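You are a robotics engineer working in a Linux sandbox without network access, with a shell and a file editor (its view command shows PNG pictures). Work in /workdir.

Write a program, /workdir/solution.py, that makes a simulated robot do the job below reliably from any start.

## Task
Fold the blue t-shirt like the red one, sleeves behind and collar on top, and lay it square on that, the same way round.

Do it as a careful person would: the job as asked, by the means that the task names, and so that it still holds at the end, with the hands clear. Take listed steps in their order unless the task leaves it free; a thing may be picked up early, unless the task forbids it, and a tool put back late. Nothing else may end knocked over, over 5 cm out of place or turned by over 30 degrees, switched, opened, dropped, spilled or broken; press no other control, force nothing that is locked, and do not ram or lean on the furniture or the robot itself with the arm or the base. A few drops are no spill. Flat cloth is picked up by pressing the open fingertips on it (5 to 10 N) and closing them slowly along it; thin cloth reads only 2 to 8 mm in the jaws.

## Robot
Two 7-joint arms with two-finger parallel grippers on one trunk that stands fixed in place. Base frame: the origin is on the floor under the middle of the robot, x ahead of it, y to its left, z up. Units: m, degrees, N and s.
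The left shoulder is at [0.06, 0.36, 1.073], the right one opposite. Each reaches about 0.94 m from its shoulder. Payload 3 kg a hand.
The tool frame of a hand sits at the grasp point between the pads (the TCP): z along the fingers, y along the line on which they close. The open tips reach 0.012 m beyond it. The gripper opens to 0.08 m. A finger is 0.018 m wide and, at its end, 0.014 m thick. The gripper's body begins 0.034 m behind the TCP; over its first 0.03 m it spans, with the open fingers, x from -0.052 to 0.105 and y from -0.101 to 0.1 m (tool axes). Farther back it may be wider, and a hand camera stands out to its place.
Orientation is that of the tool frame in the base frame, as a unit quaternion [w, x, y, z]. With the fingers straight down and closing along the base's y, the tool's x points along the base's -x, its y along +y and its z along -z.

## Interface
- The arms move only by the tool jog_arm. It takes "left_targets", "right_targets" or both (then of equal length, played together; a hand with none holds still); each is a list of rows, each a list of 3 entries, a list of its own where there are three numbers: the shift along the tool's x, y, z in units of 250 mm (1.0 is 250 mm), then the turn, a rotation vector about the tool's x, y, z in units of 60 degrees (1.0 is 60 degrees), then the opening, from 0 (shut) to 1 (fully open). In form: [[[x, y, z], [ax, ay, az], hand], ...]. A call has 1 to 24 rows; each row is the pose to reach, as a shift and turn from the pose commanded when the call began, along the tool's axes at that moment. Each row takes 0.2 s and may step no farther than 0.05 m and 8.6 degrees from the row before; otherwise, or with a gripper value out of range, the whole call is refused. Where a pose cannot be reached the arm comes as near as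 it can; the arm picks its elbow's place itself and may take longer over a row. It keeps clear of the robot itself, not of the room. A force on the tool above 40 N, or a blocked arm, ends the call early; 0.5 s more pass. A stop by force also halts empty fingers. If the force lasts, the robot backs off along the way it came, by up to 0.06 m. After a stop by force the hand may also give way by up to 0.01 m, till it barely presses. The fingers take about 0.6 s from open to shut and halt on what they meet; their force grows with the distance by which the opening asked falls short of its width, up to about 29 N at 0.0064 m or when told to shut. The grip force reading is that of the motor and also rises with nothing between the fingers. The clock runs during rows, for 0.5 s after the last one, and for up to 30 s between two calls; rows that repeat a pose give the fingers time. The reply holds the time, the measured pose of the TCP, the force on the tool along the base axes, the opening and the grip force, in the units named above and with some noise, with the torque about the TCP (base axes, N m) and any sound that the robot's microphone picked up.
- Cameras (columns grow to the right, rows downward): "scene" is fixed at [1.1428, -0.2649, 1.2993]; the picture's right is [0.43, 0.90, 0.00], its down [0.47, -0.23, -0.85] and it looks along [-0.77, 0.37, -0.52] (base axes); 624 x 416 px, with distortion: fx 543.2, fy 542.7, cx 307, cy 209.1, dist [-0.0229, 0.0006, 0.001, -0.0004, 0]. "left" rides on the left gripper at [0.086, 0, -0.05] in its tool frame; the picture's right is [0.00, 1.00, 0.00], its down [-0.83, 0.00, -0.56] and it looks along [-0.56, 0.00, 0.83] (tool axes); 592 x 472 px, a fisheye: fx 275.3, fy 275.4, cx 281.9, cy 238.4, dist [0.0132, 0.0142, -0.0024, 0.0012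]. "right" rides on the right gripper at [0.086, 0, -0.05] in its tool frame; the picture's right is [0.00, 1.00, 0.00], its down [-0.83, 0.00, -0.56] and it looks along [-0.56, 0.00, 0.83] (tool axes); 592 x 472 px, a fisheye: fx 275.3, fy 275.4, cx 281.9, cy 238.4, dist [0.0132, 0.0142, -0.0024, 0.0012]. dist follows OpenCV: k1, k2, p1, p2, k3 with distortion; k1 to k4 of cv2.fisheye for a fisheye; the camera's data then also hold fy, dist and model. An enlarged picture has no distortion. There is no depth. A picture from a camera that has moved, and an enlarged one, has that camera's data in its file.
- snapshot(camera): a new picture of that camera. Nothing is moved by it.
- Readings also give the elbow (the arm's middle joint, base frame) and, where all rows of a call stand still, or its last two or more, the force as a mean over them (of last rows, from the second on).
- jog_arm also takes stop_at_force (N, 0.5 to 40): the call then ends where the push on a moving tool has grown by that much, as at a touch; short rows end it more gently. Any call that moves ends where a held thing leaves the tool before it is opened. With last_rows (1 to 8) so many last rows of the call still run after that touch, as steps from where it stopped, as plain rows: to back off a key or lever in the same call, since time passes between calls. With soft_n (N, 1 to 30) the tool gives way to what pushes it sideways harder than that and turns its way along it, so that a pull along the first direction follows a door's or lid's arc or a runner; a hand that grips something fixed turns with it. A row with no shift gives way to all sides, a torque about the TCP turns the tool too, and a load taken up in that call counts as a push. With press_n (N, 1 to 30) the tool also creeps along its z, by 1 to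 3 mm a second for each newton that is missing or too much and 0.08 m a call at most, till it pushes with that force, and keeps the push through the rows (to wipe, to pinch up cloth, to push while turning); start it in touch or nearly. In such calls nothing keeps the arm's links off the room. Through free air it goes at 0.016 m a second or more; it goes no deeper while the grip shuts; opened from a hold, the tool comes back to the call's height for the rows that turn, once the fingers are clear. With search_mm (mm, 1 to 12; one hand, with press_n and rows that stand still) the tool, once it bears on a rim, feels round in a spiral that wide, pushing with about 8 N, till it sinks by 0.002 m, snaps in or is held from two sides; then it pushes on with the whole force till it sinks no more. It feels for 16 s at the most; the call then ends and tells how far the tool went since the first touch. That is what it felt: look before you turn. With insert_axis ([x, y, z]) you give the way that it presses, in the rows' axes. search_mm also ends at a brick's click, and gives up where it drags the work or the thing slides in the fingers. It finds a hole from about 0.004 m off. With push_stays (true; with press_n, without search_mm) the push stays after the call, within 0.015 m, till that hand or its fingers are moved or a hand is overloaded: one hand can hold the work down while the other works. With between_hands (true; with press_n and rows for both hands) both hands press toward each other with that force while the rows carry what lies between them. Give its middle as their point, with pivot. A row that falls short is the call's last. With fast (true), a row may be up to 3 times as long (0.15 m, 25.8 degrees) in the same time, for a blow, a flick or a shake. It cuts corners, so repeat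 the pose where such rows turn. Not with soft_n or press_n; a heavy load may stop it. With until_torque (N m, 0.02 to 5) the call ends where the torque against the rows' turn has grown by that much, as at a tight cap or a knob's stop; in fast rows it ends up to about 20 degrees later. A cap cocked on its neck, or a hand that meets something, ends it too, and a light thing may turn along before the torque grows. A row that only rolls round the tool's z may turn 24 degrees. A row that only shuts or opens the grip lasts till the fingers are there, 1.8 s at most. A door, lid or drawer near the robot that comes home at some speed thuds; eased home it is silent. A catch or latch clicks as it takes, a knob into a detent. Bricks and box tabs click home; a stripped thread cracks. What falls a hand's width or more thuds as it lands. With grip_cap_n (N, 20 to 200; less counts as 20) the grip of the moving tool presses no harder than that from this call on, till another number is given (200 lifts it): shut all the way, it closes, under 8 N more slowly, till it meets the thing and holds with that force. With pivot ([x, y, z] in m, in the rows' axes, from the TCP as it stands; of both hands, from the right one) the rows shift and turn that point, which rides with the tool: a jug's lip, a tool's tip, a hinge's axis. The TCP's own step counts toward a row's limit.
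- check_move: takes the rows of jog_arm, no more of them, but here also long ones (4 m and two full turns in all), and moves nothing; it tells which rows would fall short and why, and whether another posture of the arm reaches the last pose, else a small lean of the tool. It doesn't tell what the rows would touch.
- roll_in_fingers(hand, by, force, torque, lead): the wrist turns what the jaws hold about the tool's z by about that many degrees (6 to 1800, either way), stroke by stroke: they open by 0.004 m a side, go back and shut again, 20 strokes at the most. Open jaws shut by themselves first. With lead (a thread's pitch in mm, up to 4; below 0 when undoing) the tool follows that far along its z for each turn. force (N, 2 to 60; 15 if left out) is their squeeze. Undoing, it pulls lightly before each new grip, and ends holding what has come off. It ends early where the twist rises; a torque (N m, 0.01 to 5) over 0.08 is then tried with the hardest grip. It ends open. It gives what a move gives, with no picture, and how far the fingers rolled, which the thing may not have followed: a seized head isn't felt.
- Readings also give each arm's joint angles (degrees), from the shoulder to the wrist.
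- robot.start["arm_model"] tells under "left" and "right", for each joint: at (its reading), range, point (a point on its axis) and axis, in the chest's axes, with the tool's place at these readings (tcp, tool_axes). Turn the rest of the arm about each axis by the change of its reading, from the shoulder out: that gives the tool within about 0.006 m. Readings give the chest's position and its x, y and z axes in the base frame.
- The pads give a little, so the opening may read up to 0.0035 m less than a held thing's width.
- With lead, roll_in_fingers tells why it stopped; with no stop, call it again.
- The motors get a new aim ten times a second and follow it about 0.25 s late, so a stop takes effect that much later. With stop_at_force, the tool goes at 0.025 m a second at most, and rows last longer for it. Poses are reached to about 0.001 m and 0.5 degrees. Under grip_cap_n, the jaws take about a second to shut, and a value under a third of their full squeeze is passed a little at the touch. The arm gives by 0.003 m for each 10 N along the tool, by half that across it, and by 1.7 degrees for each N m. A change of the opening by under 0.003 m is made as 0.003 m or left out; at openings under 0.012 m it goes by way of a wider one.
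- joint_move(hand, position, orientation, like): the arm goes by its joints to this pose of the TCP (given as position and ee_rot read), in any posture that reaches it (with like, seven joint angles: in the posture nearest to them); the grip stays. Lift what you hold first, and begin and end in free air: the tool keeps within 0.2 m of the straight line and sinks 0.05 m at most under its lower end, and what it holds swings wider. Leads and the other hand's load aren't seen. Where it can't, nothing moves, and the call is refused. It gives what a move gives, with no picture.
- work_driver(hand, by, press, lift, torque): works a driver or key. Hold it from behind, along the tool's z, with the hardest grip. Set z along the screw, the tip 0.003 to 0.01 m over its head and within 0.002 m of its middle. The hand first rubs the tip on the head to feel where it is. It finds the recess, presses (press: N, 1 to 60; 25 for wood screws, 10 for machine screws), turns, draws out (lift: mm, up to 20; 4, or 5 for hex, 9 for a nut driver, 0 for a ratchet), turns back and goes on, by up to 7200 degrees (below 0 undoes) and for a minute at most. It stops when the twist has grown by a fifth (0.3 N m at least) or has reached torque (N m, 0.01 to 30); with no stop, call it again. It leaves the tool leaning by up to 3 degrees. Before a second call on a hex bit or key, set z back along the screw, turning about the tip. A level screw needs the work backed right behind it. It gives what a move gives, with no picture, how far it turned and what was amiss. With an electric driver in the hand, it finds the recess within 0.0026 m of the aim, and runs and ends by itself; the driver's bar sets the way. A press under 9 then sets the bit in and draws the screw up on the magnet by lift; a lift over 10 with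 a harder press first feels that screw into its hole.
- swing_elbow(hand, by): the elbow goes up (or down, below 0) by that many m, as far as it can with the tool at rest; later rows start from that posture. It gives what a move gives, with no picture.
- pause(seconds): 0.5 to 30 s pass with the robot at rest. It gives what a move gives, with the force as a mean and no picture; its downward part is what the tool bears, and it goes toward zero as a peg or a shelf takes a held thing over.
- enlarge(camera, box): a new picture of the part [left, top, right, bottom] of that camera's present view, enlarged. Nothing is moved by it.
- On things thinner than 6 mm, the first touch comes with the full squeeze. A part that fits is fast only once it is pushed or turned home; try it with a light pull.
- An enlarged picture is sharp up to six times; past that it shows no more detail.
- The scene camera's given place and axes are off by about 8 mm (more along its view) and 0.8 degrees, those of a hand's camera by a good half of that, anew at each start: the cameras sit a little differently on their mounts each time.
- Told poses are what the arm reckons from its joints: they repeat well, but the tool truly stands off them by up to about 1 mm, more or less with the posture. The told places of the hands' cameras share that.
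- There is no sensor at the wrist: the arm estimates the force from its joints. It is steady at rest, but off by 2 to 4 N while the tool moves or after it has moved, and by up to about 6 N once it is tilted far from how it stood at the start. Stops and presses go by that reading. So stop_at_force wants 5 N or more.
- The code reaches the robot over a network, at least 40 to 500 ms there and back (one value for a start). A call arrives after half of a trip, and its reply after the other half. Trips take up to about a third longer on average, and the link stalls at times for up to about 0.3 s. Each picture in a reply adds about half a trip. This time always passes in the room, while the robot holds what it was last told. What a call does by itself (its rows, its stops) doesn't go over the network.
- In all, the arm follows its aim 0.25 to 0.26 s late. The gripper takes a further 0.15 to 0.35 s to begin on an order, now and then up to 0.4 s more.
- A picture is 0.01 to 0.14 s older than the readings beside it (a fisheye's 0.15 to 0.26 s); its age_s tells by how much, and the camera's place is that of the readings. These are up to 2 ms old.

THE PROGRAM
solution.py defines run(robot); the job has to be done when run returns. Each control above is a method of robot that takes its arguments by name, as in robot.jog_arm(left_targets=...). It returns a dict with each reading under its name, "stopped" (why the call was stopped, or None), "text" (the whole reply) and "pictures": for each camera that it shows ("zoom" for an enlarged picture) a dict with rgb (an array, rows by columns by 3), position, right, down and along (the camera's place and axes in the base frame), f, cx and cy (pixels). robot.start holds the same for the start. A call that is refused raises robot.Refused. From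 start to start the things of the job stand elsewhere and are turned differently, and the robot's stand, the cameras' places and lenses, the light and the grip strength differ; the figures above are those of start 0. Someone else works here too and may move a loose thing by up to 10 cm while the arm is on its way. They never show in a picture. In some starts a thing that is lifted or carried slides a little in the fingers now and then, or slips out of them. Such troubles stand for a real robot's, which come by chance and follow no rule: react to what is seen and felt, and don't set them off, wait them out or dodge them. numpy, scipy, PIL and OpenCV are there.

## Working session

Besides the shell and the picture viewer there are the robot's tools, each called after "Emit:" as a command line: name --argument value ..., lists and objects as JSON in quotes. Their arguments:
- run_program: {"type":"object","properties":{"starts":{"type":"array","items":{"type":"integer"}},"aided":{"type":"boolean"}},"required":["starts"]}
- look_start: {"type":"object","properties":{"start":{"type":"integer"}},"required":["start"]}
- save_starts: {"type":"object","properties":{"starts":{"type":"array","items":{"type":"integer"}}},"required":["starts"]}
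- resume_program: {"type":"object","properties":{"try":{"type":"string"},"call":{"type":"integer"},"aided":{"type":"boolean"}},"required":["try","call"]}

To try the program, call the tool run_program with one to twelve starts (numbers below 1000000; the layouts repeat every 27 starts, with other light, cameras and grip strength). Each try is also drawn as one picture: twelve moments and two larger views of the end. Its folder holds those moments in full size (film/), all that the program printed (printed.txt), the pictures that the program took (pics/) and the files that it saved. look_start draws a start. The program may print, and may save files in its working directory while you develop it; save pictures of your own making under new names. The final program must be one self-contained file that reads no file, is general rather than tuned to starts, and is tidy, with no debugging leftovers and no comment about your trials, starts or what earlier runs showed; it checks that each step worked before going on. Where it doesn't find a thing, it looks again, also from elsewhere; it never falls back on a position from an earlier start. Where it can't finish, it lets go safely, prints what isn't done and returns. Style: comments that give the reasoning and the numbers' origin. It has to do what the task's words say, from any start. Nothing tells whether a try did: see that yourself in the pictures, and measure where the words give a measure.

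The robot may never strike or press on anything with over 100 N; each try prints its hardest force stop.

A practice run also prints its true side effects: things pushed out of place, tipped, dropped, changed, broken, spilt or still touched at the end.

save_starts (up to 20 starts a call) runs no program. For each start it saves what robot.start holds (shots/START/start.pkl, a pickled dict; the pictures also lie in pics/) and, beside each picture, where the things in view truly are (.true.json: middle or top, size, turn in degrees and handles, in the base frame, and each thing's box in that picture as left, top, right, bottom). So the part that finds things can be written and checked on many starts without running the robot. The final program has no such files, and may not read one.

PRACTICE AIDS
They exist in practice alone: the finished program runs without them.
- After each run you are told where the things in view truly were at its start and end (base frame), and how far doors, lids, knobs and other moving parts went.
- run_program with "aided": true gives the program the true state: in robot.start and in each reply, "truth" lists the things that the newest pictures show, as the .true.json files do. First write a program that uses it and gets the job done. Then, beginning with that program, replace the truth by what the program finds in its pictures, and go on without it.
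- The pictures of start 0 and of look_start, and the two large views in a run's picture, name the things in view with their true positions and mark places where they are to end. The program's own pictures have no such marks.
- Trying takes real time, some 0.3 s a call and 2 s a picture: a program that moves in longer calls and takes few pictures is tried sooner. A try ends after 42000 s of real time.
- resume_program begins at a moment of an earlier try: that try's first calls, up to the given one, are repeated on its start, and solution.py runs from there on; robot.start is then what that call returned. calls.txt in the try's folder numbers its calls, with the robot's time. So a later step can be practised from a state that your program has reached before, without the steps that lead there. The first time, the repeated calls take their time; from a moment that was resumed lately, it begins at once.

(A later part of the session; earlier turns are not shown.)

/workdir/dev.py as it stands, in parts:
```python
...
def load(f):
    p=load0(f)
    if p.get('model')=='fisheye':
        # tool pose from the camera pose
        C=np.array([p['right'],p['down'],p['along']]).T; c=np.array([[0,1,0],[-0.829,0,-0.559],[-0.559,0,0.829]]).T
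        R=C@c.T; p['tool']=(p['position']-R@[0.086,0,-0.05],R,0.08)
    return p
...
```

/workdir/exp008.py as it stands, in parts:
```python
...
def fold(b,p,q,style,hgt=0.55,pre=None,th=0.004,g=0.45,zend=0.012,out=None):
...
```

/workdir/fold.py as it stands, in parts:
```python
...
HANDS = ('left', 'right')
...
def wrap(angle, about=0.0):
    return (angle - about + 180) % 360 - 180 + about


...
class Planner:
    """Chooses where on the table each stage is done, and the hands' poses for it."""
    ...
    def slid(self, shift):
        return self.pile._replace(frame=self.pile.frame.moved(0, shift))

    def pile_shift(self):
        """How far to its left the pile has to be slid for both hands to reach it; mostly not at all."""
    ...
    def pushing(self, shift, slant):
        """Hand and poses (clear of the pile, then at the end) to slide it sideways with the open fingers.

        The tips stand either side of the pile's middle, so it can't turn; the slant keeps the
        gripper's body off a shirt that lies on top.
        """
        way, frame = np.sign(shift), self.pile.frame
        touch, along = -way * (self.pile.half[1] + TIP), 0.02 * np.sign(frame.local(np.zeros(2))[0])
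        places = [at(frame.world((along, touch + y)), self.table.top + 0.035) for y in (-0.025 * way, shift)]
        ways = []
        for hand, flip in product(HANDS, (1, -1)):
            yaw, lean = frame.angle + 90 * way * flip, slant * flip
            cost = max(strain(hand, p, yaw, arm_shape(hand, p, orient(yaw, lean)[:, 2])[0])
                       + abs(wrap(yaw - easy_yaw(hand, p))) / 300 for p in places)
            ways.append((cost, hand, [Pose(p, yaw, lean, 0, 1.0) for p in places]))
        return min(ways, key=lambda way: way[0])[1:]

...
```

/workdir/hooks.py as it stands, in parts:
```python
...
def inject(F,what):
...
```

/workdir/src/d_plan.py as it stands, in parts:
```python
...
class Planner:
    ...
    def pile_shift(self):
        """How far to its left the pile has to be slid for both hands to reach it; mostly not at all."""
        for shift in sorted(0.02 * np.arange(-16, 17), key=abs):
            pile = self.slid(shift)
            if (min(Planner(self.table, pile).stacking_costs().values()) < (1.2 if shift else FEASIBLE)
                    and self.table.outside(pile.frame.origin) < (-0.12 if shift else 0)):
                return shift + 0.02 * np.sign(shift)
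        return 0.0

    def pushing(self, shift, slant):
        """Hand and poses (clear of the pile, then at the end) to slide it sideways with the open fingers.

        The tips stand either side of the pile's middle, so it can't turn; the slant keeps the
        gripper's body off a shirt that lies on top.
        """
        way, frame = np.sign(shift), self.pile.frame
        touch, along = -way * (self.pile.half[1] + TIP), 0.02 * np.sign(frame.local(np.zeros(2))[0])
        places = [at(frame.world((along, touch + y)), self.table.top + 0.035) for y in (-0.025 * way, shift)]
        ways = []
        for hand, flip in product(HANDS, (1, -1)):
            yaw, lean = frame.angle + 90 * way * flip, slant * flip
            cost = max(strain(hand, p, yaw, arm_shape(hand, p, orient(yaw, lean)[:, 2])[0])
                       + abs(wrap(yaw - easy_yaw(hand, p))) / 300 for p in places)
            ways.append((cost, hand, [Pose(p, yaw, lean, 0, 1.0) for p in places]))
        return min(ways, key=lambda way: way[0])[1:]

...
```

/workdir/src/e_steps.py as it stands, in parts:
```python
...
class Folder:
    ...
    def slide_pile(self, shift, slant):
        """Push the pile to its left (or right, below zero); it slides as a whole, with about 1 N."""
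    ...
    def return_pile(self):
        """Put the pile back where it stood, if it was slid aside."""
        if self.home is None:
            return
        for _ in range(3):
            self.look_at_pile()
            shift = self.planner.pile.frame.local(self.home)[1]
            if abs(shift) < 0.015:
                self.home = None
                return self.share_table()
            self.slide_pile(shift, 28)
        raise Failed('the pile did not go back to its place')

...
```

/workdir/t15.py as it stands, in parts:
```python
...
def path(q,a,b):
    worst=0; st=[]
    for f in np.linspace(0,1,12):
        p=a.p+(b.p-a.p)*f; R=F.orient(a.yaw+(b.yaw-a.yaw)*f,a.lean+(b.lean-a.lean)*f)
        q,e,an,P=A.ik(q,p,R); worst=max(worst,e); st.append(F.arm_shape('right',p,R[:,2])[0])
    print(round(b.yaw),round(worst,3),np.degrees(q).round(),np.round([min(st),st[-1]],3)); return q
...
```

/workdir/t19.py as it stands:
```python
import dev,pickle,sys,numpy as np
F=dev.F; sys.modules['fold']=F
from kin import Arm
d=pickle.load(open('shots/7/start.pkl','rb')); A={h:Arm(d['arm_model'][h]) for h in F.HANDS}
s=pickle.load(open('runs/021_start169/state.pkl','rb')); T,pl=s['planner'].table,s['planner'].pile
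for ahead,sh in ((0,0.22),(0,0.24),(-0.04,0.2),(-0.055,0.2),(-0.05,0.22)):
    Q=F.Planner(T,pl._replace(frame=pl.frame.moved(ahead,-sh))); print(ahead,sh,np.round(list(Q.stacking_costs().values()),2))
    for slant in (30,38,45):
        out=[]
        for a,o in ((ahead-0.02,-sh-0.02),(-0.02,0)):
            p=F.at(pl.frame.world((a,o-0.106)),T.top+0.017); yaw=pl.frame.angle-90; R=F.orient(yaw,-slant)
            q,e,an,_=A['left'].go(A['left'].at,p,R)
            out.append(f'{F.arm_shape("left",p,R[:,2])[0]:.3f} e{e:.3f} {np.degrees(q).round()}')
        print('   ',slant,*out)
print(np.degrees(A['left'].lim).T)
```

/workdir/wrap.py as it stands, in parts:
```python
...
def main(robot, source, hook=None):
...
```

```bash
cd /workdir && cat src/b_vision.py
```

```text
# ---------------------------------------------------------------- pictures

def project(pic, points):
    """Pixel columns and rows of points, and whether the camera has them in free view."""
    d = points - pic['position']
    x, y, z = d @ pic['right'], d @ pic['down'], d @ pic['along']
    k = pic['dist']
    if pic.get('model') == 'fisheye':
        r = np.hypot(x, y) + 1e-9
        t = np.arctan2(r, z)
        seen = t < 1.02                       # the lens's image circle
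        g = t * (1 + k[0] * t**2 + k[1] * t**4 + k[2] * t**6 + k[3] * t**8) / r
        u, v = x * g, y * g
    else:
        u, v = x / np.maximum(z, 0.02), y / np.maximum(z, 0.02)
        r2 = u * u + v * v
        seen = (z > 0.02) & (r2 < 1.2)
        g = 1 + k[0] * r2 + k[1] * r2**2 + k[4] * r2**3
        u, v = (u * g + 2 * k[2] * u * v + k[3] * (r2 + 2 * u * u),
                v * g + k[2] * (r2 + 2 * v * v) + 2 * k[3] * u * v)
    col, row = pic['cx'] + pic['f'] * u, pic['cy'] + pic.get('fy', pic['f']) * v
    rows, cols = pic['rgb'].shape[:2]
    seen &= (col > 0) & (col < cols - 1) & (row > 0) & (row < rows - 1)
    if 'tool' in pic:
        # Where does the line of sight cross the plane of the fingers' near faces?
        tcp, rot, width = pic['tool']
        eye, ray = (pic['position'] - tcp) @ rot, d @ rot
        s = (0.012 - eye[0]) / np.minimum(ray[..., 0], -1e-6)
        side, depth = np.abs(eye[1] + s * ray[..., 1]), eye[2] + s * ray[..., 2]
        seen &= (depth > -0.02) & ~((depth < TIP + 0.008) & (side > width / 2 - 0.012))
    return col, row, seen


def sample(pic, points):
    """The picture's colours at a grid of points; black where they can't be seen."""
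    col, row, seen = project(pic, points)
    rgb = cv2.remap(pic['rgb'], col.astype('f4'), row.astype('f4'), cv2.INTER_LINEAR)
    rgb[~seen] = 0
    return rgb, seen


def camera_axes(pic):
    return np.array([pic['right'], pic['down'], pic['along']])


def remounted(pic, error):
    """The picture with its camera shifted (error[:3]) and turned (error[3:], radians) in its own axes."""
    axes = camera_axes(pic)
    right, down, along = Rotation.from_rotvec(error[3:]).as_matrix().T @ axes
    return dict(pic, position=pic['position'] + error[:3] @ axes, right=right, down=down, along=along)


def landmarks(pic):
    """Lines of sight (in the camera's axes) and descriptors of a hand camera's view of the room."""
    points, marks = cv2.SIFT_create(1500, contrastThreshold=0.02).detectAndCompute(
        cv2.cvtColor(pic['rgb'], cv2.COLOR_RGB2GRAY), None)
    if len(points) < 10:
        return np.zeros((0, 3)), None
    lens = np.array([[pic['f'], 0, pic['cx']], [0, pic['fy'], pic['cy']], [0, 0, 1]])
    pixels = np.array([[p.pt for p in points]]) - 0.25         # SIFT's enlarged first octave adds this
    rays = np.c_[cv2.fisheye.undistortPoints(pixels, lens, np.array(pic['dist']))[0], np.ones(len(points))]
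    rays /= np.linalg.norm(rays, axis=1, keepdims=True)
    free = project(pic, pic['position'] + rays @ camera_axes(pic))[2]
    return rays[free], marks[free]


def mount_error(pics):
    """How a hand's camera is off its told place, from pictures of the room at rest.

    Two lines of sight to the same landmark must cross; the error is fitted so that they do.
    """
    views = [(pic, *landmarks(pic)) for pic in pics]
    pairs = []
    for (p, rays_p, marks_p), (q, rays_q, marks_q) in combinations([v for v in views if len(v[1]) >= 10], 2):
        matches = [a for a, b in cv2.BFMatcher().knnMatch(marks_p, marks_q, k=2) if a.distance < 0.75 * b.distance]
        pairs.append((p, q, rays_p[[m.queryIdx for m in matches]], rays_q[[m.trainIdx for m in matches]]))

    def misses(error):
        angles = [np.zeros(0)]
        for p, q, a, b in pairs:
            p, q = remounted(p, error), remounted(q, error)
            base, a, b = q['position'] - p['position'], a @ camera_axes(p), b @ camera_axes(q)
            normals = np.c_[np.cross(base, a), np.cross(base, b)]
            angles.append((normals[:, :3] * b).sum(1) / (np.linalg.norm(normals, axis=1) + 1e-9))
        return np.concatenate(angles)

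    error, usual = np.zeros(6), np.repeat([0.005, 0.01], 3)    # the mounts' stated scatter
    likely = np.abs(misses(error)) < 0.05
    for noise in (0.01, 0.003, 0.0015):                        # down to 0.4 pixels
        error = least_squares(lambda e: np.r_[misses(e)[likely] / noise, e / usual], error,
                              loss='cauchy', x_scale=0.005).x
    return error if (np.abs(error) < 4 * usual).all() else np.zeros(6)


def channels(rgb):
    # Ratios of channels hold in any light; the 8 keeps dark grain from making colours.
    return np.moveaxis(rgb.astype('f4') + 8, -1, 0)


def is_blue(rgb):
    r, g, b = channels(rgb)
    return (b > 1.25 * r) & (b > 1.05 * g)


def is_red(rgb):
    r, g, b = channels(rgb)
    return (r > 1.5 * g) & (b > 0.75 * g)


def disc_kernel(radius):
    return cv2.getStructuringElement(cv2.MORPH_ELLIPSE, (2 * radius + 1,) * 2)


def main_blob(mask, close=2):
    """The largest patch of a mask with its holes filled, and its outline."""
    mask = cv2.morphologyEx(mask.astype('u1'), cv2.MORPH_CLOSE, disc_kernel(close))
    mask = cv2.morphologyEx(mask, cv2.MORPH_OPEN, disc_kernel(1))
    outlines, _ = cv2.findContours(mask, cv2.RETR_EXTERNAL, cv2.CHAIN_APPROX_NONE)
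    if not outlines:
        raise Failed('the shirt is not in the picture')
    outline = max(outlines, key=cv2.contourArea)
    blob = cv2.drawContours(np.zeros_like(mask), [outline], -1, 1, -1)
    return blob > 0, outline[:, 0]


class TopView:
    """A picture redrawn as a map of the level plane at height z around a frame."""

    def __init__(self, pic, frame, z, half, step=0.001):
        self.frame, self.step = frame, step
        ticks = np.arange(-half, half, step)
        self.local = np.stack(np.meshgrid(ticks, ticks), -1)
        self.xy = frame.world(self.local)
        self.rgb, self.seen = sample(pic, np.dstack([self.xy, np.full(self.xy.shape[:2], z)]))

    def blob(self, mask):
        """The main patch of a mask, and its outline in the base frame."""
        blob, outline = main_blob(mask)
        return blob, self.xy[outline[:, 1], outline[:, 0]]

    def area(self, mask):
        return mask.sum() * self.step**2


def locate(pics, colour, heights, near=None):
    """The hand-sized patch of a colour on which two or more cameras agree, or None."""
    best, place = 0.25, None
    for z in heights:
        views = [TopView(p, Frame(np.array([0.6, 0.0]), 0), z, 0.9, 0.01) for p in pics]
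        votes = sum(colour(v.rgb) * 1.0 for v in views)
        against = sum((v.seen & ~colour(v.rgb)) * 1.0 for v in views)
        score = cv2.GaussianBlur(np.clip(votes - 1, 0, 2) - 0.5 * (votes > 0) * (against > 0), (0, 0), 6)
        xy = views[0].xy
        if near is not None:
            score *= np.linalg.norm(xy - near[:2], axis=-1) < 0.55
        i = np.unravel_index(score.argmax(), score.shape)
        if score[i] > best:
            best, place = score[i], at(xy[i], z)
    return place


def best_rectangle(score):
    """Angle, centre and half sides (in cells) of the rectangle round the middle with the highest sum."""
    mid, best = len(score) // 2, None
    for angle in np.arange(-45, 45, 1.0):
        turned = cv2.warpAffine(score, cv2.getRotationMatrix2D((mid, mid), angle, 1), score.shape)
        lo, hi = np.full(2, mid - 15), np.full(2, mid + 15)
        for axis in (0, 1) * 3:               # move each pair of sides to its best place in turn
            band = turned[lo[1]:hi[1]].sum(0) if axis == 0 else turned[:, lo[0]:hi[0]].sum(1)
            total = np.r_[0, np.cumsum(band)]
            lo[axis], hi[axis] = total[:mid].argmin(), mid + total[mid:].argmax()
        value = total[hi[1]] - total[lo[1]]
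        if best is None or value > best[0]:
            best = value, angle, (lo + hi - 1) / 2 - mid, (hi - lo) / 2
    return best[1:]


def find_table(pics, z, things):
    """The table top: a rectangle round the things, coloured unlike what lies beyond it.

    Floor and wood are alike, and differ from camera to camera, so each picture's own colours
    within and beyond the rectangle are counted, and the rectangle is fitted to them anew.
    """
    frame, step = Frame(np.mean(things, 0), 0), 0.005
    views = [TopView(p, frame, z, 0.9, step) for p in pics]
    xy = views[0].xy
    near = np.min([np.linalg.norm(xy - t, axis=-1) for t in things], 0)
    # The pile may lie at the very edge; only the stretch between the things is sure to be table.
    between = Frame(frame.origin, bearing(things[0] - things[1]))
    within = Slab(between, np.array([np.linalg.norm(things[0] - things[1]) / 2, 0.13]), z).outside(xy) < 0
    beyond = near > 0.5
    for _ in range(4):
        score = np.full(near.shape, -0.05, 'f4')
        for view in views:
            cloth = cv2.dilate((is_red(view.rgb) | is_blue(view.rgb)).astype('u1'), disc_kernel(5)) > 0
            cloth &= near < 0.22
            seen = (cv2.erode(view.seen.astype('u1'), disc_kernel(2)) > 0) & ~cloth
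            r, g, b = np.log(channels(cv2.blur(view.rgb, (3, 3))))
            tone = np.clip(np.dstack([(r - g) * 50 + 8, (g - b) * 25 + 8, g * 8 - 16]), 0, 31).astype(int)
            odds = []
            for part in (within, beyond):
                counts = np.histogramdd(tone[part & seen], [np.arange(33)] * 3)[0]
                counts = gaussian_filter(counts, (0.7, 0.7, 1.5)) / max(counts.sum(), 1)
                odds.append(np.log(counts[tuple(np.moveaxis(tone, -1, 0))] + 1e-4))
            score += seen * np.clip(odds[0] - odds[1] - 0.5, -1.5, 1) + 0.5 * cloth
        angle, centre, half = best_rectangle(score)
        table = Slab(Frame(frame.origin, angle).moved(*centre * step), half * step, z)
        within, beyond = table.outside(xy) < -0.02, table.outside(xy) > 0.02
    return table._replace(half=table.half - 0.006)             # its rim shows too


def edge_line(outline, frame, side, start, end):
    """Offset (at ahead = 0) and slope of a shape's left (+1) or right (-1) edge over a stretch."""
    p = frame.local(outline)
    cuts = np.arange(start, end, 0.004)
    rim = [(a, side * (side * p[m, 1]).max()) for a in cuts if (m := np.abs(p[:, 0] - a) < 0.002).any()]
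    if len(rim) < 0.7 * len(cuts):
        raise Failed('an edge of the shirt is missing')
    a, b = np.array(rim).T
    i, j = np.triu_indices(len(a), len(a) // 4)
    slope = np.median((b[j] - b[i]) / (a[j] - a[i]))     # medians pass over folds and sleeves
    return float(np.median(b - slope * a)), float(slope)


def find_pile(pic, near, top):
    """The red shirt's rectangle, 'ahead' towards its collar."""
    # Its edges are rounded: the outline lies 15 mm below the top.
    view = TopView(pic, Frame(near[:2], 0), top - 0.015, 0.24)
    blob, outline = view.blob(is_red(view.rgb))
    centre, size, angle = cv2.minAreaRect(outline.astype('f4'))
    if not 0.14 < min(size) <= max(size) < 0.3 or view.area(blob) < 0.8 * size[0] * size[1]:
        raise Failed('the red shirt is not in full view')
    frame = Frame(np.array(centre), angle + 90 * (size[1] > size[0]))
    # The fold is a full straight edge; of the collar only two points reach the rectangle's end.
    ahead = frame.local(view.xy[blob])[:, 0]
    if (ahead > max(size) / 2 - 0.015).sum() > (ahead < 0.015 - max(size) / 2).sum():
        frame = frame.moved(0, turn=180)
    (left, a), (right, b) = (edge_line(outline, frame, s, -0.08, 0.08) for s in (1, -1))
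    frame = frame.moved(0, (left + right) / 2, np.degrees((a + b) / 2))
    return Slab(frame._replace(angle=wrap(frame.angle)), np.array([max(size), left - right]) / 2, top)


def shirt_shape(view):
    """The blue shirt with its print: mask, outline, and the print's middle or None."""
    blue = is_blue(view.rgb)
    r, g, b = channels(view.rgb)
    # The print is much more saturated than wood, and lies within the shirt's hull.
    hull = cv2.convexHull(main_blob(blue, 4)[1])
    within = cv2.fillConvexPoly(np.zeros(blue.shape, 'u1'), hull, 1) > 0
    around = view.seen & ~within & ~is_red(view.rgb)
    orange = within & (r > 1.05 * g) & (b / r < 0.72 * np.median((b / r)[around]))
    orange = cv2.morphologyEx(orange.astype('u1'), cv2.MORPH_OPEN, disc_kernel(3)) > 0
    leaf = within & (g > 1.1 * r)
    blob, outline = view.blob(blue | leaf | (cv2.dilate(orange.astype('u1'), disc_kernel(4)) > 0) & within)
    if view.area(orange) < 0.3 * np.pi / 4 * DISC**2:
        return blob, outline, None
    return blob, outline, fit_disc(view, orange)


def fit_disc(view, orange):
    """Middle of the print, of which a part may be folded away."""
    rim = view.blob(orange)[1]
    centre = rim.mean(0)
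    for tolerance in (0.02, 0.01, 0.006, 0.004, 0.004):
        d = rim - centre
        r = np.linalg.norm(d, axis=1)
        on = r > np.percentile(r, 75) - tolerance      # a cut-off side lies inside the circle
        # The last row holds the radius loosely to the known one.
        terms = np.r_[np.c_[d[on] / r[on, None], np.ones(on.sum())], [[0, 0, 4]]]
        centre = centre + np.linalg.lstsq(terms, np.r_[r[on], 4 * DISC / 2], rcond=None)[0][:2]
    return centre


def find_corners(outline):
    """Corners of a lying shirt as (misfit, tip, direction into the cloth), likely cuff tips first."""
    if cv2.contourArea(outline.astype('f4'), True) < 0:
        outline = outline[::-1]
    arm = 16                                  # outline points lie about 1 mm apart
    back, on = outline - np.roll(outline, arm, 0), np.roll(outline, -arm, 0) - outline
    turn = wrap(np.degrees(np.arctan2(on[:, 1], on[:, 0]) - np.arctan2(back[:, 1], back[:, 0])))
    turn = gaussian_filter(turn, 1.5, mode='wrap')
    corners = np.flatnonzero((turn > 45) & (turn == maximum_filter(turn, 2 * arm, mode='wrap')))
    middle = outline.mean(0)
    reach = np.linalg.norm(outline - middle, axis=1)
    found = []
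    for n, i in enumerate(corners):
        # A cuff is a straight edge of known length between two square corners.
        # The sleeve slants down, so its tip is the corner farther from the middle.
        misfit = 8 - 10 * reach[i]
        for j, way in ((corners[(n + 1) % len(corners)], 1), (corners[n - 1], -1)):
            if reach[j] < reach[i]:
                edge = outline[(i + way * np.arange(way * (j - i) % len(outline))) % len(outline)]
                chord = outline[j] - outline[i]
                bulge = np.abs((edge - outline[i]) @ unit(bearing(chord) + 90)).max()
                misfit = min(misfit, abs(np.linalg.norm(chord) - CUFF) / 0.01 + bulge / 0.005
                             + (abs(turn[i] - 85) + abs(turn[j] - 85)) / 45)
        found.append((misfit, outline[i], bearing(on[i] - back[i])))
    return sorted(found, key=lambda corner: corner[0])


def measure_spread(pic, guess, table):
    """Frame of the spread shirt, its origin on the line to lift it by, and its outline."""
    view = TopView(pic, guess, table.top + LAYER, 0.34)
    _, outline, disc = shirt_shape(view)
    # The side seams run straight from the armpits, just below the print, to the table's edge.
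    frame = guess.moved(0.03) if disc is None else Frame(disc, guess.angle)
    sides, armpits, rim = [], [], frame.local(outline)
    for side in (1, -1):
        ends = [e for e in np.arange(-0.08, -0.16, -0.005)
                if table.outside(frame.world((e, side * BODY / 2))) < 0]
        offset, slope = edge_line(outline, frame, side, min(ends, default=-0.08), -0.03)
        sleeve = (side * (rim[:, 1] - offset - slope * rim[:, 0]) > 0.02) & (rim[:, 0] > -0.08)
        sides.append((offset, slope))
        armpits.append(rim[sleeve, 0].min(initial=1))
    (left, a), (right, b) = sides
    width = left - right - CREASE * (a - b)
    if abs(width - BODY) > 0.03 or abs(left + right) / 2 > 0.03 or abs(a - b) > 0.25 or max(armpits) > 0.08:
        raise Failed('the spread shirt does not lie flat')
    # The part above the sleeves' tips lies folded back, under the shirt or else over the print.
    if disc is None:
        frame = frame.moved(np.mean(armpits) + 0.006, (left + right) / 2, np.degrees((a + b) / 2))
    else:
        frame = frame.moved(0, (left + right) / 4, np.degrees((a + b) / 2))
    # Unfolded, the shoulders are 0.133 above the print where the hands go; keep the jaws clear of that flap.
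    rim = frame.local(outline)
    top = min(rim[np.abs(rim[:, 1] - y) < 0.005, 0].max(initial=0) for y in (HALF_HOLD, -HALF_HOLD))
    return frame.moved(-np.clip(0.133 - 2 * top + 0.027, CREASE, CREASE + 0.01)), outline


def find_neck(view, blob, guess):
    """Lowest point of the collar's seam, a dark arc, within 0.05 of a guess.

    The view must have the shirt's axes and a step of 1 mm.
    """
    shade = cv2.GaussianBlur(np.log(view.rgb.astype('f4').sum(-1) + 24), (0, 0), 1.2)
    groove = np.minimum(cv2.morphologyEx(shade, cv2.MORPH_BLACKHAT, disc_kernel(5)), 0.08)
    groove *= cv2.erode(blob.astype('u1'), disc_kernel(3))
    arc = np.zeros((141, 141), 'f4')          # the lowest 40 mm of the seam, which is 100 mm wide there
    cv2.ellipse(arc, (70 + 72, 70), (72, 56), 0, 117, 243, 1.0, 2)
    arc = cv2.GaussianBlur(arc, (0, 0), 1.5) - cv2.GaussianBlur(arc, (0, 0), 7)
    match = cv2.filter2D(groove, -1, arc / np.abs(arc).sum())
    match *= np.linalg.norm(view.xy - guess, axis=-1) < 0.05
    if match.max() < 0.009:                   # the seam gives about 0.02
        raise Failed('the collar does not show')
    return view.xy[np.unravel_index(match.argmax(), match.shape)]


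def measure_halved(pic, guess, table):
    """Frame of the doubled shirt, its origin in the middle of the fold, its length and outline."""
    view = TopView(pic, guess, table.top + 2 * LAYER, 0.36)
    blob, outline, disc = shirt_shape(view)
    if disc is None:
        raise FaceDown('the front of the doubled shirt does not show')
    back, slope = edge_line(outline, Frame(disc, guess.angle + 90), 1, -0.13, 0.13)
    frame = Frame(disc, guess.angle).moved(-back, 0, np.degrees(slope))
    neck = frame.local(find_neck(view, blob, frame.world((back + NECK, 0))))
    rim = frame.local(outline)
    length = rim[np.abs(rim[:, 1]) < 0.1, 0].max()
    widths = [edge_line(outline, frame, side, 0.02, 0.14)[0] for side in (1, -1)]
    print(f'doubled: {length:.3f} long, fold {back:.3f} below the print, collar at {neck.round(3)}')
    if abs(back - CREASE - 0.003) > 0.017 or length > 0.25 or abs(neck[1]) > 0.022 or np.abs(widths).min() < 0.125:
        raise Failed('the doubled shirt is askew')
    # The top half's centre line runs through print and collar; go half way from the fold's normal to it.
    return frame.moved(0, 0, np.degrees(neck[1] / NECK) / 2), length, outline


def measure_parcel(pic, pile):
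    """How far the parcel is from neat: the worst of its faults, as a share of what the task allows."""
    view = TopView(pic, pile.frame, pile.top + 0.02, 0.3)
    blob, outline, _ = shirt_shape(view)
    neck = pile.frame.local(find_neck(view, blob, pile.frame.world((pile.half[0] - 0.07, 0))))
    rim = pile.frame.local(outline)
    low, high = rim.min(0), rim.max(0)
    edges = np.r_[low + pile.half, high - pile.half]
    size = high - low - 2 * pile.half
    # Whatever reaches beyond the straight run of a side or of the fold sticks out.
    out = []
    for turn, axis in ((0, 0), (180, 0), (90, 1)):
        frame = pile.frame.moved(0, 0, turn)
        offset, slope = edge_line(outline, frame, 1, 0.03 - pile.half[axis], pile.half[axis] - 0.03)
        p = frame.local(outline)
        out.append((p[:, 1] - offset - slope * p[:, 0]).max())
    filled = view.area(blob) / np.prod(high - low)
    off_centre = neck[1] - (low[1] + high[1]) / 2
    print(f'parcel: edges off by {edges.round(3)}, size by {size.round(3)}, collar by {off_centre:.3f},'
          f' sticks out by {max(out):.3f}, fills {filled:.2f} of its rectangle')
    return max(np.abs(np.r_[edges, size, off_centre]).max() / 0.025, max(out) / 0.015, (1 - filled) / 0.22)


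def lies_as_before(pic, outline, z, spot, radius):
    """Whether the shirt around a spot still has the outline that was measured."""
    view = TopView(pic, Frame(spot, 0), z, radius, 0.002)
    cells = np.round((outline - view.xy[0, 0]) / view.step).astype('i4')
    was = cv2.fillPoly(np.zeros(view.seen.shape, 'u1'), [cells], 1)
    now = is_blue(view.rgb)
    gone = view.seen & ~now & (cv2.erode(was, disc_kernel(6)) > 0)
    come = now & (cv2.dilate(was, disc_kernel(6)) == 0)
    # The print isn't blue: allow for its area where the view is large enough to hold it.
    allowed = 0.04 * view.area(view.seen)
    return view.area(come) < allowed and view.area(gone) < allowed + 1.3 * DISC**2 * (radius > 0.1)


def track_pile(pics, pile):
    """The pile's place from pictures in which the hanging shirt hides part of it."""
    def fit(turn):
        views = [TopView(p, pile.frame.moved(0, 0, turn), pile.top - 0.015, 0.3, 0.003) for p in pics]
        # Red counts for the pile and bright table against it; cloth and shade tell nothing.
        score = sum(is_red(v.rgb) * 1.0 - (v.seen & ~is_red(v.rgb) & (v.rgb[..., 0] > 1.1 * v.rgb[..., 2]))
                    for v in views)
        box = tuple(int(n) | 1 for n in 2 * pile.half / 0.003)
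        sums = cv2.blur(score.astype('f4'), box)
        i = np.unravel_index(sums.argmax(), sums.shape)
        return sums[i], turn, views[0].xy[i], sums[len(sums) // 2, len(sums) // 2]
    best, turn, centre, _ = max((fit(t) for t in range(-24, 25, 2)), key=lambda f: f[0])
    if np.linalg.norm(centre - pile.frame.origin) < 0.018 or fit(0)[3] > 0.85 * best or best < 0.3:
        return pile
    print('the pile has been moved')
    return pile._replace(frame=Frame(centre, pile.frame.angle + turn))


def lowest_tips(pic, hook):
    """Directions from the camera to the tips along the lower edge of a shirt that hangs from a point."""
    across = at(unit(bearing(hook - pic['position']) + 90), 0)
    lateral, drop = np.arange(-0.2, 0.2, 0.002), np.arange(0.08, 0.6, 0.002)
    rgb, seen = sample(pic, hook + lateral[None, :, None] * across - drop[:, None, None] * UP)
    r, g, b = channels(rgb)
    # Seen from below against the lit room the cloth is dark, and its rim as grey as the walls.
    # Black things in the room are so too: grey counts only within 0.01 of what is plainly blue.
    room = seen & (g > np.percentile(g[seen], 50)) & (g < 255)
    dark = seen & (r < 0.5 * np.percentile(r[seen], 75))
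    blueness = cv2.blur(b, (3, 3)) / cv2.blur(r, (3, 3)) / np.median((b / r)[room])
    core = cv2.morphologyEx((dark & (blueness > 1.15)).astype('u1'), cv2.MORPH_OPEN, disc_kernel(1))
    blob, _ = main_blob(dark & (blueness > 0.93) & (cv2.dilate(core, disc_kernel(5)) > 0), close=1)
    depth = np.where(blob, drop[:, None], 0).max(0)
    tips = []
    for i in find_peaks(gaussian_filter(depth, 0.7), height=0.2, prominence=0.005, distance=10)[0]:
        near = (np.abs(lateral - lateral[i]) < 0.014) & (np.abs(depth - depth[i]) < 0.004)
        ray = hook + lateral[near].mean() * across - depth[near].max() * UP - pic['position']
        tips.append(ray / np.linalg.norm(ray))
    return tips


def crossing(lines):
    """The point nearest to lines of sight (eye, direction), and the farthest that one of them passes from it."""
    across = np.array([np.eye(3) - np.outer(ray, ray) for _, ray in lines])
    eyes = np.array([eye for eye, _ in lines])
    point = np.linalg.lstsq(across.sum(0), np.einsum('nij,nj->i', across, eyes), rcond=None)[0]
    return point, np.linalg.norm(np.einsum('nij,nj->ni', across, point - eyes), axis=1).max()


def hanging_tips(pics, hook):
    """The tips of a hanging shirt on which several pictures agree, from the lowest up."""
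    sights = [[None] + [(pic['position'], ray) for ray in lowest_tips(pic, hook)] for pic in pics]
    found = []
    for choice in product(*sights):
        lines = [line for line in choice if line]
        if len(lines) >= 2:
            point, miss = crossing(lines)
            if miss < 0.003 * len(lines) and np.linalg.norm((point - hook)[:2]) < 0.14 and hook[2] - point[2] < 0.54:
                found.append((miss - len(lines), point, {id(line) for line in lines}))
    tips, used = [], set()
    for _, point, lines in sorted(found, key=lambda f: f[0]):
        if not lines & used and all(np.linalg.norm(point - tip) > 0.03 for tip in tips):
            tips.append(point)
            used |= lines
    return sorted(tips, key=lambda tip: tip[2])
```

```bash
cd /workdir && python3 - <<'E'
import re
p='src/d_plan.py'; s=open(p).read()
s=s.replace("""                return shift + 0.02 * np.sign(shift)
""","""                return shift
""")
s=s.replace("""        The tips stand either side of the pile's middle, so it can't turn; the slant keeps the
        gripper's body off a shirt that lies on top.
""","""        The tips stand either side of the pile's middle, so it can't turn, and 5 mm over the table,
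        to take its lowest shirt along. A slant keeps the gripper's body off a shirt that lies on top.
""")
s=s.replace("self.table.top + 0.035) for y","self.table.top + TIP + 0.005) for y")
open(p,'w').write(s)
p='src/e_steps.py'; s=open(p).read()
s=s.replace("self.slide_pile(shift, 28)","self.slide_pile(shift, 38)")
open(p,'w').write(s)
E
python3 -c "import dev"; python3 t19.py; python3 t14.py 7
```

```text
0 0.22 [22.37  1.81 14.02  1.11]
    30 0.694 e0.000 [ 28.  69.   4.  56. -33.  72. -51.] 0.626 e0.000 [ 10.  55.   0.  84. -40.  51. -57.]
    38 0.708 e0.000 [ 32.  75.   1.  46. -35.  80. -51.] 0.633 e0.000 [ 14.  57.  -2.  81. -45.  57. -53.]
    45 0.721 e0.001 [ 39.  87. -18.  28. -20.  89. -57.] 0.640 e0.000 [ 17.  59.  -4.  79. -48.  62. -50.]
0 0.24 [19.69  1.37 11.63  0.95]
    30 0.703 e0.000 [ 30.  72.   4.  50. -32.  74. -51.] 0.626 e0.000 [ 10.  55.   0.  84. -40.  51. -57.]
    38 0.717 e0.000 [ 35.  82.  -1.  34. -31.  85. -53.] 0.633 e0.000 [ 14.  57.  -2.  81. -45.  57. -53.]
    45 0.731 e0.007 [ 44.  89. -31.  27.  -6.  89. -58.] 0.640 e0.000 [ 17.  59.  -4.  79. -48.  62. -50.]
-0.04 0.2 [19.64  1.45 10.57  0.65]
    30 0.650 e0.000 [ 26.  58.   6.  76. -36.  64. -45.] 0.626 e0.000 [ 10.  55.   0.  84. -40.  51. -57.]
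    38 0.664 e0.000 [ 29.  62.   4.  70. -39.  72. -43.] 0.633 e0.000 [ 14.  57.  -2.  81. -45.  57. -53.]
    45 0.677 e0.000 [ 32.  66.   2.  64. -42.  79. -43.] 0.640 e0.000 [ 17.  59.  -4.  79. -48.  62. -50.]
-0.055 0.2 [17.64  1.09  9.22  0.62]
    30 0.637 e0.000 [ 26.  56.   6.  81. -37.  62. -43.] 0.626 e0.000 [ 10.  55.   0.  84. -40.  51. -57.]
    38 0.651 e0.000 [ 29.  59.   4.  75. -40.  70. -41.] 0.633 e0.000 [ 14.  57.  -2.  81. -45.  57. -53.]
    45 0.664 e0.000 [ 32.  63.   3.  70. -42.  77. -41.] 0.640 e0.000 [ 17.  59.  -4.  79. -48.  62. -50.]
-0.05 0.22 [15.48  1.34  8.01  0.6 ]
    30 0.650 e0.000 [ 27.  58.   6.  76. -36.  65. -44.] 0.626 e0.000 [ 10.  55.   0.  84. -40.  51. -57.]
    38 0.665 e0.000 [ 31.  62.   4.  70. -39.  73. -42.] 0.633 e0.000 [ 14.  57.  -2.  81. -45.  57. -53.]
    45 0.679 e0.000 [ 34.  66.   3.  64. -41.  80. -42.] 0.640 e0.000 [ 17.  59.  -4.  79. -48.  62. -50.]
[[-164.  -99. -164.    6. -164.  -33. -209.]
 [ 164.   99.  164.  174.  164.  179.  119.]]
7 spread 0.00 [0.78 0.02] 0 stroke 0.00 | halve 2.89 [ 0.69 -0.22] 68 stroke 0.35 pinch 25.60 -1 -1 | stack [54.  38.2 43.5 25.4] 9.5s
```

```bash
cd /workdir && python3 - <<'E'
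p='src/d_plan.py'; s=open(p).read()
s=s.replace("""        for hand, flip in product(HANDS, (1, -1)):
            yaw, lean""","""        for hand, flip in product(HANDS, (-1,) if slant else (1, -1)):     # the camera must not dip
            yaw, lean""")
open(p,'w').write(s)
E
python3 -c "import dev"; python3 - <<'E'
import dev,pickle,sys,numpy as np
F=dev.F; sys.modules['fold']=F
for r in ('021_start169','021_start142'):
    s=pickle.load(open(f'runs/{r}/state.pkl','rb')); T,pl=s['planner'].table,s['planner'].pile
    P=F.Planner(T,pl); sh=P.pile_shift(); print(pl,sh)
    print(P.pushing(sh,0)); print(F.Planner(T,P.slid(sh)).pushing(-sh,38))
E
cat > solution.py <<'E'
import sys
sys.path.insert(0,'/workdir')
import wrap, hooks
PLAN={110:'halve',111:'stack',112:'slip_halve',114:'slip_stack',116:'drop',117:'wrong'}
def hook(F,robot,k):
    if k in PLAN: hooks.inject(F,PLAN[k])
def run(robot): wrap.main(robot,open('/workdir/fold.py').read(),hook)
E
cp -r src src_023
```

```text
Slab(frame=Frame(origin=array([0.78086085, 0.40410791]), angle=np.float64(-5.864251341432691)), half=array([0.11477754, 0.09235308]), top=np.float64(0.7685)) -0.22
('left', [Pose(p=array([0.77418176, 0.53482749, 0.7485    ]), yaw=np.float64(-95.86425134143269), lean=0, roll=0, grip=1.0), Pose(p=array([0.74914965, 0.29110964, 0.7485    ]), yaw=np.float64(-95.86425134143269), lean=0, roll=0, grip=1.0)])
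('left', [Pose(p=array([0.72527145, 0.05862652, 0.7485    ]), yaw=np.float64(-95.86425134143269), lean=-38, roll=0, grip=1.0), Pose(p=array([0.75030357, 0.30234438, 0.7485    ]), yaw=np.float64(-95.86425134143269), lean=-38, roll=0, grip=1.0)])
Slab(frame=Frame(origin=array([0.78074303, 0.40218728]), angle=np.float64(-5.643437814419713)), half=array([0.11501449, 0.09238386]), top=np.float64(0.7671)) -0.22
('left', [Pose(p=array([0.77356324, 0.53291078, 0.7476    ]), yaw=np.float64(-95.64343781441971), lean=0, roll=0, grip=1.0), Pose(p=array([0.74947058, 0.28909826, 0.7476    ]), yaw=np.float64(-95.64343781441971), lean=0, roll=0, grip=1.0)])
('left', [Pose(p=array([0.72648247, 0.05646359, 0.7476    ]), yaw=np.float64(-95.64343781441971), lean=-38, roll=0, grip=1.0), Pose(p=array([0.75057513, 0.30027611, 0.7476    ]), yaw=np.float64(-95.64343781441971), lean=-38, roll=0, grip=1.0)])
```

Emit:
run_program --starts '[113,123,127,130,115,142,110,111,112,114,116,117]' --aided true

```text
start 113: the program ran to its end; ended at 559 s after 304 calls; force stops 0; side effects: none; picture: runs/023_start113/film.png
truly, at the start (base frame, m): blue t-shirt middle [0.446, -0.419, 0.752], its own corners (two of the hem, then the upper outer ends) [[0.39, -0.421, 0.733], [0.452, -0.415, 0.732], [0.452, -0.489, 0.731], [0.45, -0.296, 0.732]], the middle of its top edge [0.502, -0.404, 0.732], 22% lying open; folded red t-shirt middle [0.445, -0.12, 0.761], turned -99.0 degrees; folded white t-shirt middle [0.451, -0.127, 0.74], turned -100.0 degrees
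truly, at the end (base frame, m): blue t-shirt middle [0.5, -0.384, 0.737], its own corners (two of the hem, then the upper outer ends) [[0.386, -0.337, 0.749], [0.632, -0.146, 0.734], [0.347, -0.228, 0.734], [0.559, -0.658, 0.738]], the middle of its top edge [0.382, -0.488, 0.732], 62% lying open

start 123: the program ran to its end; ended at 200 s after 118 calls; force stops 0; side effects: none; picture: runs/023_start123/film.png
truly, at the start (base frame, m): blue t-shirt middle [0.479, -0.429, 0.752], its own corners (two of the hem, then the upper outer ends) [[0.428, -0.45, 0.733], [0.484, -0.423, 0.732], [0.51, -0.492, 0.731], [0.44, -0.312, 0.732]], the middle of its top edge [0.527, -0.396, 0.732], 22% lying open; folded red t-shirt middle [0.494, -0.092, 0.761], turned -93.0 degrees; folded white t-shirt middle [0.501, -0.094, 0.74], turned -94.0 degrees
truly, at the end (base frame, m): blue t-shirt middle [0.488, -0.094, 0.786], its own corners (two of the hem, then the upper outer ends) [[0.571, -0.073, 0.773], [0.568, -0.101, 0.773], [0.519, -0.081, 0.773], [0.522, -0.133, 0.794]], the middle of its top edge [0.605, -0.098, 0.773], 28% lying open; folded red t-shirt middle [0.494, -0.092, 0.761], turned -93.0 degrees; folded white t-shirt middle [0.501, -0.094, 0.74], turned -94.0 degrees

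start 127: the program ran to its end; ended at 194 s after 116 calls; force stops 0; side effects: none; picture: runs/023_start127/film.png
truly, at the start (base frame, m): blue t-shirt middle [0.421, -0.431, 0.752], its own corners (two of the hem, then the upper outer ends) [[0.367, -0.444, 0.733], [0.426, -0.426, 0.732], [0.44, -0.499, 0.731], [0.401, -0.31, 0.732]], the middle of its top edge [0.473, -0.406, 0.732], 22% lying open; folded red t-shirt middle [0.542, -0.147, 0.761], turned -82.0 degrees; folded white t-shirt middle [0.55, -0.139, 0.74], turned -83.0 degrees
truly, at the end (base frame, m): blue t-shirt middle [0.528, -0.15, 0.785], its own corners (two of the hem, then the upper outer ends) [[0.606, -0.12, 0.775], [0.606, -0.148, 0.773], [0.546, -0.151, 0.774], [0.575, -0.181, 0.785]], the middle of its top edge [0.645, -0.143, 0.773], 28% lying open; folded red t-shirt middle [0.541, -0.147, 0.761], turned -82.0 degrees; folded white t-shirt middle [0.55, -0.14, 0.74], turned -83.0 degrees

start 130: the program ran to its end; ended at 237 s after 124 calls; force stops 0; side effects: none; picture: runs/023_start130/film.png
truly, at the start (base frame, m): blue t-shirt middle [0.659, -0.005, 0.752], its own corners (two of the hem, then the upper outer ends) [[0.631, -0.052, 0.733], [0.659, 0.002, 0.732], [0.721, -0.037, 0.731], [0.558, 0.065, 0.732]], the middle of its top edge [0.677, 0.05, 0.732], 22% lying open; folded red t-shirt middle [0.524, 0.224, 0.761], turned -26.0 degrees; folded white t-shirt middle [0.526, 0.232, 0.74], turned -27.0 degrees
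truly, at the end (base frame, m): blue t-shirt middle [0.518, 0.215, 0.784], its own corners (two of the hem, then the upper outer ends) [[0.539, 0.297, 0.775], [0.556, 0.283, 0.773], [0.518, 0.24, 0.772], [0.568, 0.23, 0.785]], the middle of its top edge [0.571, 0.32, 0.773], 28% lying open; folded red t-shirt middle [0.524, 0.224, 0.761], turned -26.0 degrees; folded white t-shirt middle [0.526, 0.232, 0.74], turned -27.0 degrees

start 115: the program ran to its end; ended at 438 s after 275 calls; force stops 0; side effects: none; picture: runs/023_start115/film.png
truly, at the start (base frame, m): blue t-shirt middle [0.717, 0.09, 0.752], its own corners (two of the hem, then the upper outer ends) [[0.67, 0.06, 0.733], [0.72, 0.097, 0.732], [0.758, 0.034, 0.731], [0.658, 0.198, 0.732]], the middle of its top edge [0.758, 0.131, 0.732], 22% lying open; folded red t-shirt middle [0.781, 0.405, 0.761], turned -97.0 degrees; folded white t-shirt middle [0.787, 0.399, 0.74], turned -98.0 degrees
truly, at the end (base frame, m): blue t-shirt middle [0.762, 0.077, 0.741], its own corners (two of the hem, then the upper outer ends) [[0.806, 0.249, 0.739], [0.72, 0.08, 0.736], [0.823, -0.193, 0.736], [0.849, 0.278, 0.731]], the middle of its top edge [0.733, 0.044, 0.732], 40% lying open

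start 142: the program ran to its end; ended at 249 s after 144 calls; force stops 0; side effects: none; picture: runs/023_start142/film.png
truly, at the start (base frame, m): blue t-shirt middle [0.717, 0.09, 0.752], its own corners (two of the hem, then the upper outer ends) [[0.67, 0.06, 0.733], [0.72, 0.097, 0.732], [0.758, 0.034, 0.731], [0.658, 0.198, 0.732]], the middle of its top edge [0.758, 0.131, 0.732], 22% lying open; folded red t-shirt middle [0.781, 0.405, 0.761], turned -97.0 degrees
truly, at the end (base frame, m): blue t-shirt middle [0.772, 0.416, 0.784], its own corners (two of the hem, then the upper outer ends) [[0.867, 0.418, 0.773], [0.856, 0.38, 0.773], [0.803, 0.41, 0.773], [0.785, 0.375, 0.786]], the middle of its top edge [0.881, 0.394, 0.774], 28% lying open; folded red t-shirt middle [0.786, 0.403, 0.761], turned -96.0 degrees; folded white t-shirt middle [0.793, 0.399, 0.74], turned -96.0 degrees

start 110: the program ran to its end; ended at 381 s after 232 calls; force stops 0; side effects: none; picture: runs/023_start110/film.png
truly, at the start (base frame, m): blue t-shirt middle [0.701, -0.114, 0.752], its own corners (two of the hem, then the upper outer ends) [[0.672, -0.162, 0.733], [0.701, -0.107, 0.732], [0.763, -0.147, 0.731], [0.6, -0.044, 0.732]], the middle of its top edge [0.719, -0.06, 0.732], 22% lying open; folded red t-shirt middle [0.499, 0.156, 0.761], turned -53.0 degrees; folded white t-shirt middle [0.508, 0.156, 0.74], turned -54.0 degrees
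truly, at the end (base frame, m): blue t-shirt middle [0.653, -0.161, 0.734], its own corners (two of the hem, then the upper outer ends) [[0.537, 0.07, 0.769], [0.555, -0.23, 0.738], [0.9, -0.294, 0.748], [0.454, -0.161, 0.686]], the middle of its top edge [0.656, -0.321, 0.732], 61% lying open

start 111: the program ran to its end; ended at 623 s after 353 calls; force stops 0; side effects: none; picture: runs/023_start111/film.png
truly, at the start (base frame, m): blue t-shirt middle [0.634, -0.046, 0.752], its own corners (two of the hem, then the upper outer ends) [[0.633, -0.102, 0.733], [0.631, -0.04, 0.732], [0.704, -0.044, 0.731], [0.512, -0.035, 0.732]], the middle of its top edge [0.623, 0.011, 0.732], 22% lying open; folded red t-shirt middle [0.5, 0.188, 0.761], turned -58.0 degrees; folded white t-shirt middle [0.507, 0.189, 0.74], turned -59.0 degrees
truly, at the end (base frame, m): blue t-shirt middle [0.568, -0.1, 0.762], its own corners (two of the hem, then the upper outer ends) [[0.555, -0.055, 0.732], [0.625, -0.054, 0.732], [0.607, -0.097, 0.731], [0.582, -0.111, 0.757]], the middle of its top edge [0.615, -0.038, 0.742], 17% lying open

start 112: the program ran to its end; ended at 594 s after 294 calls; force stops 0; side effects: none; picture: runs/023_start112/film.png
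truly, at the start (base frame, m): blue t-shirt middle [0.556, 0.009, 0.752], its own corners (two of the hem, then the upper outer ends) [[0.535, -0.042, 0.733], [0.555, 0.016, 0.732], [0.622, -0.014, 0.731], [0.445, 0.063, 0.732]], the middle of its top edge [0.565, 0.066, 0.732], 22% lying open; folded red t-shirt middle [0.47, 0.283, 0.761], turned -15.0 degrees; folded white t-shirt middle [0.473, 0.286, 0.74], turned -16.0 degrees
truly, at the end (base frame, m): blue t-shirt middle [0.65, -0.111, 0.733], its own corners (two of the hem, then the upper outer ends) [[0.594, -0.205, 0.739], [0.904, -0.211, 0.735], [0.659, -0.286, 0.654], [0.532, 0.145, 0.737]], the middle of its top edge [0.481, -0.109, 0.728], 58% lying open; folded red t-shirt middle [0.47, 0.283, 0.761], turned -15.0 degrees

start 114: the program ran to its end; ended at 549 s after 350 calls; force stops 0; side effects: none; picture: runs/023_start114/film.png
truly, at the start (base frame, m): blue t-shirt middle [0.699, -0.142, 0.752], its own corners (two of the hem, then the upper outer ends) [[0.68, -0.194, 0.733], [0.697, -0.135, 0.732], [0.766, -0.161, 0.731], [0.585, -0.093, 0.731]], the middle of its top edge [0.705, -0.084, 0.732], 22% lying open; folded red t-shirt middle [0.498, 0.1, 0.761], turned -65.0 degrees; folded white t-shirt middle [0.501, 0.103, 0.74], turned -67.0 degrees
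truly, at the end (base frame, m): blue t-shirt middle [0.677, -0.107, 0.753], its own corners (two of the hem, then the upper outer ends) [[0.601, -0.192, 0.733], [0.495, -0.143, 0.738], [0.628, -0.128, 0.731], [0.717, -0.032, 0.731]], the middle of its top edge [0.739, -0.184, 0.74], 27% lying open

start 116: the program ran to its end; ended at 532 s after 279 calls; force stops 0; side effects: none; picture: runs/023_start116/film.png
truly, at the start (base frame, m): blue t-shirt middle [0.661, 0.014, 0.752], its own corners (two of the hem, then the upper outer ends) [[0.662, -0.041, 0.733], [0.657, 0.021, 0.732], [0.73, 0.02, 0.731], [0.538, 0.02, 0.732]], the middle of its top edge [0.647, 0.071, 0.732], 22% lying open; folded red t-shirt middle [0.512, 0.266, 0.761], turned -65.0 degrees; folded white t-shirt middle [0.516, 0.269, 0.74], turned -66.0 degrees
truly, at the end (base frame, m): blue t-shirt middle [0.497, 0.27, 0.785], its own corners (two of the hem, then the upper outer ends) [[0.574, 0.326, 0.773], [0.569, 0.296, 0.775], [0.528, 0.296, 0.773], [0.541, 0.24, 0.791]], the middle of its top edge [0.602, 0.319, 0.773], 28% lying open; folded red t-shirt middle [0.508, 0.273, 0.761], turned -65.0 degrees; folded white t-shirt middle [0.514, 0.273, 0.74], turned -66.0 degrees

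start 117: the program ran to its end; ended at 443 s after 251 calls; force stops 0; side effects: none; picture: runs/023_start117/film.png
truly, at the start (base frame, m): blue t-shirt middle [0.592, -0.077, 0.752], its own corners (two of the hem, then the upper outer ends) [[0.56, -0.122, 0.733], [0.593, -0.07, 0.732], [0.651, -0.115, 0.731], [0.497, 0.001, 0.732]], the middle of its top edge [0.615, -0.024, 0.732], 22% lying open; folded red t-shirt middle [0.409, 0.202, 0.761], turned -34.0 degrees; folded white t-shirt middle [0.409, 0.213, 0.74], turned -35.0 degrees
truly, at the end (base frame, m): blue t-shirt middle [0.636, -0.038, 0.741], its own corners (two of the hem, then the upper outer ends) [[0.454, 0.098, 0.736], [0.515, -0.129, 0.741], [0.858, -0.21, 0.731], [0.508, 0.13, 0.739]], the middle of its top edge [0.686, -0.039, 0.732], 44% lying open
```

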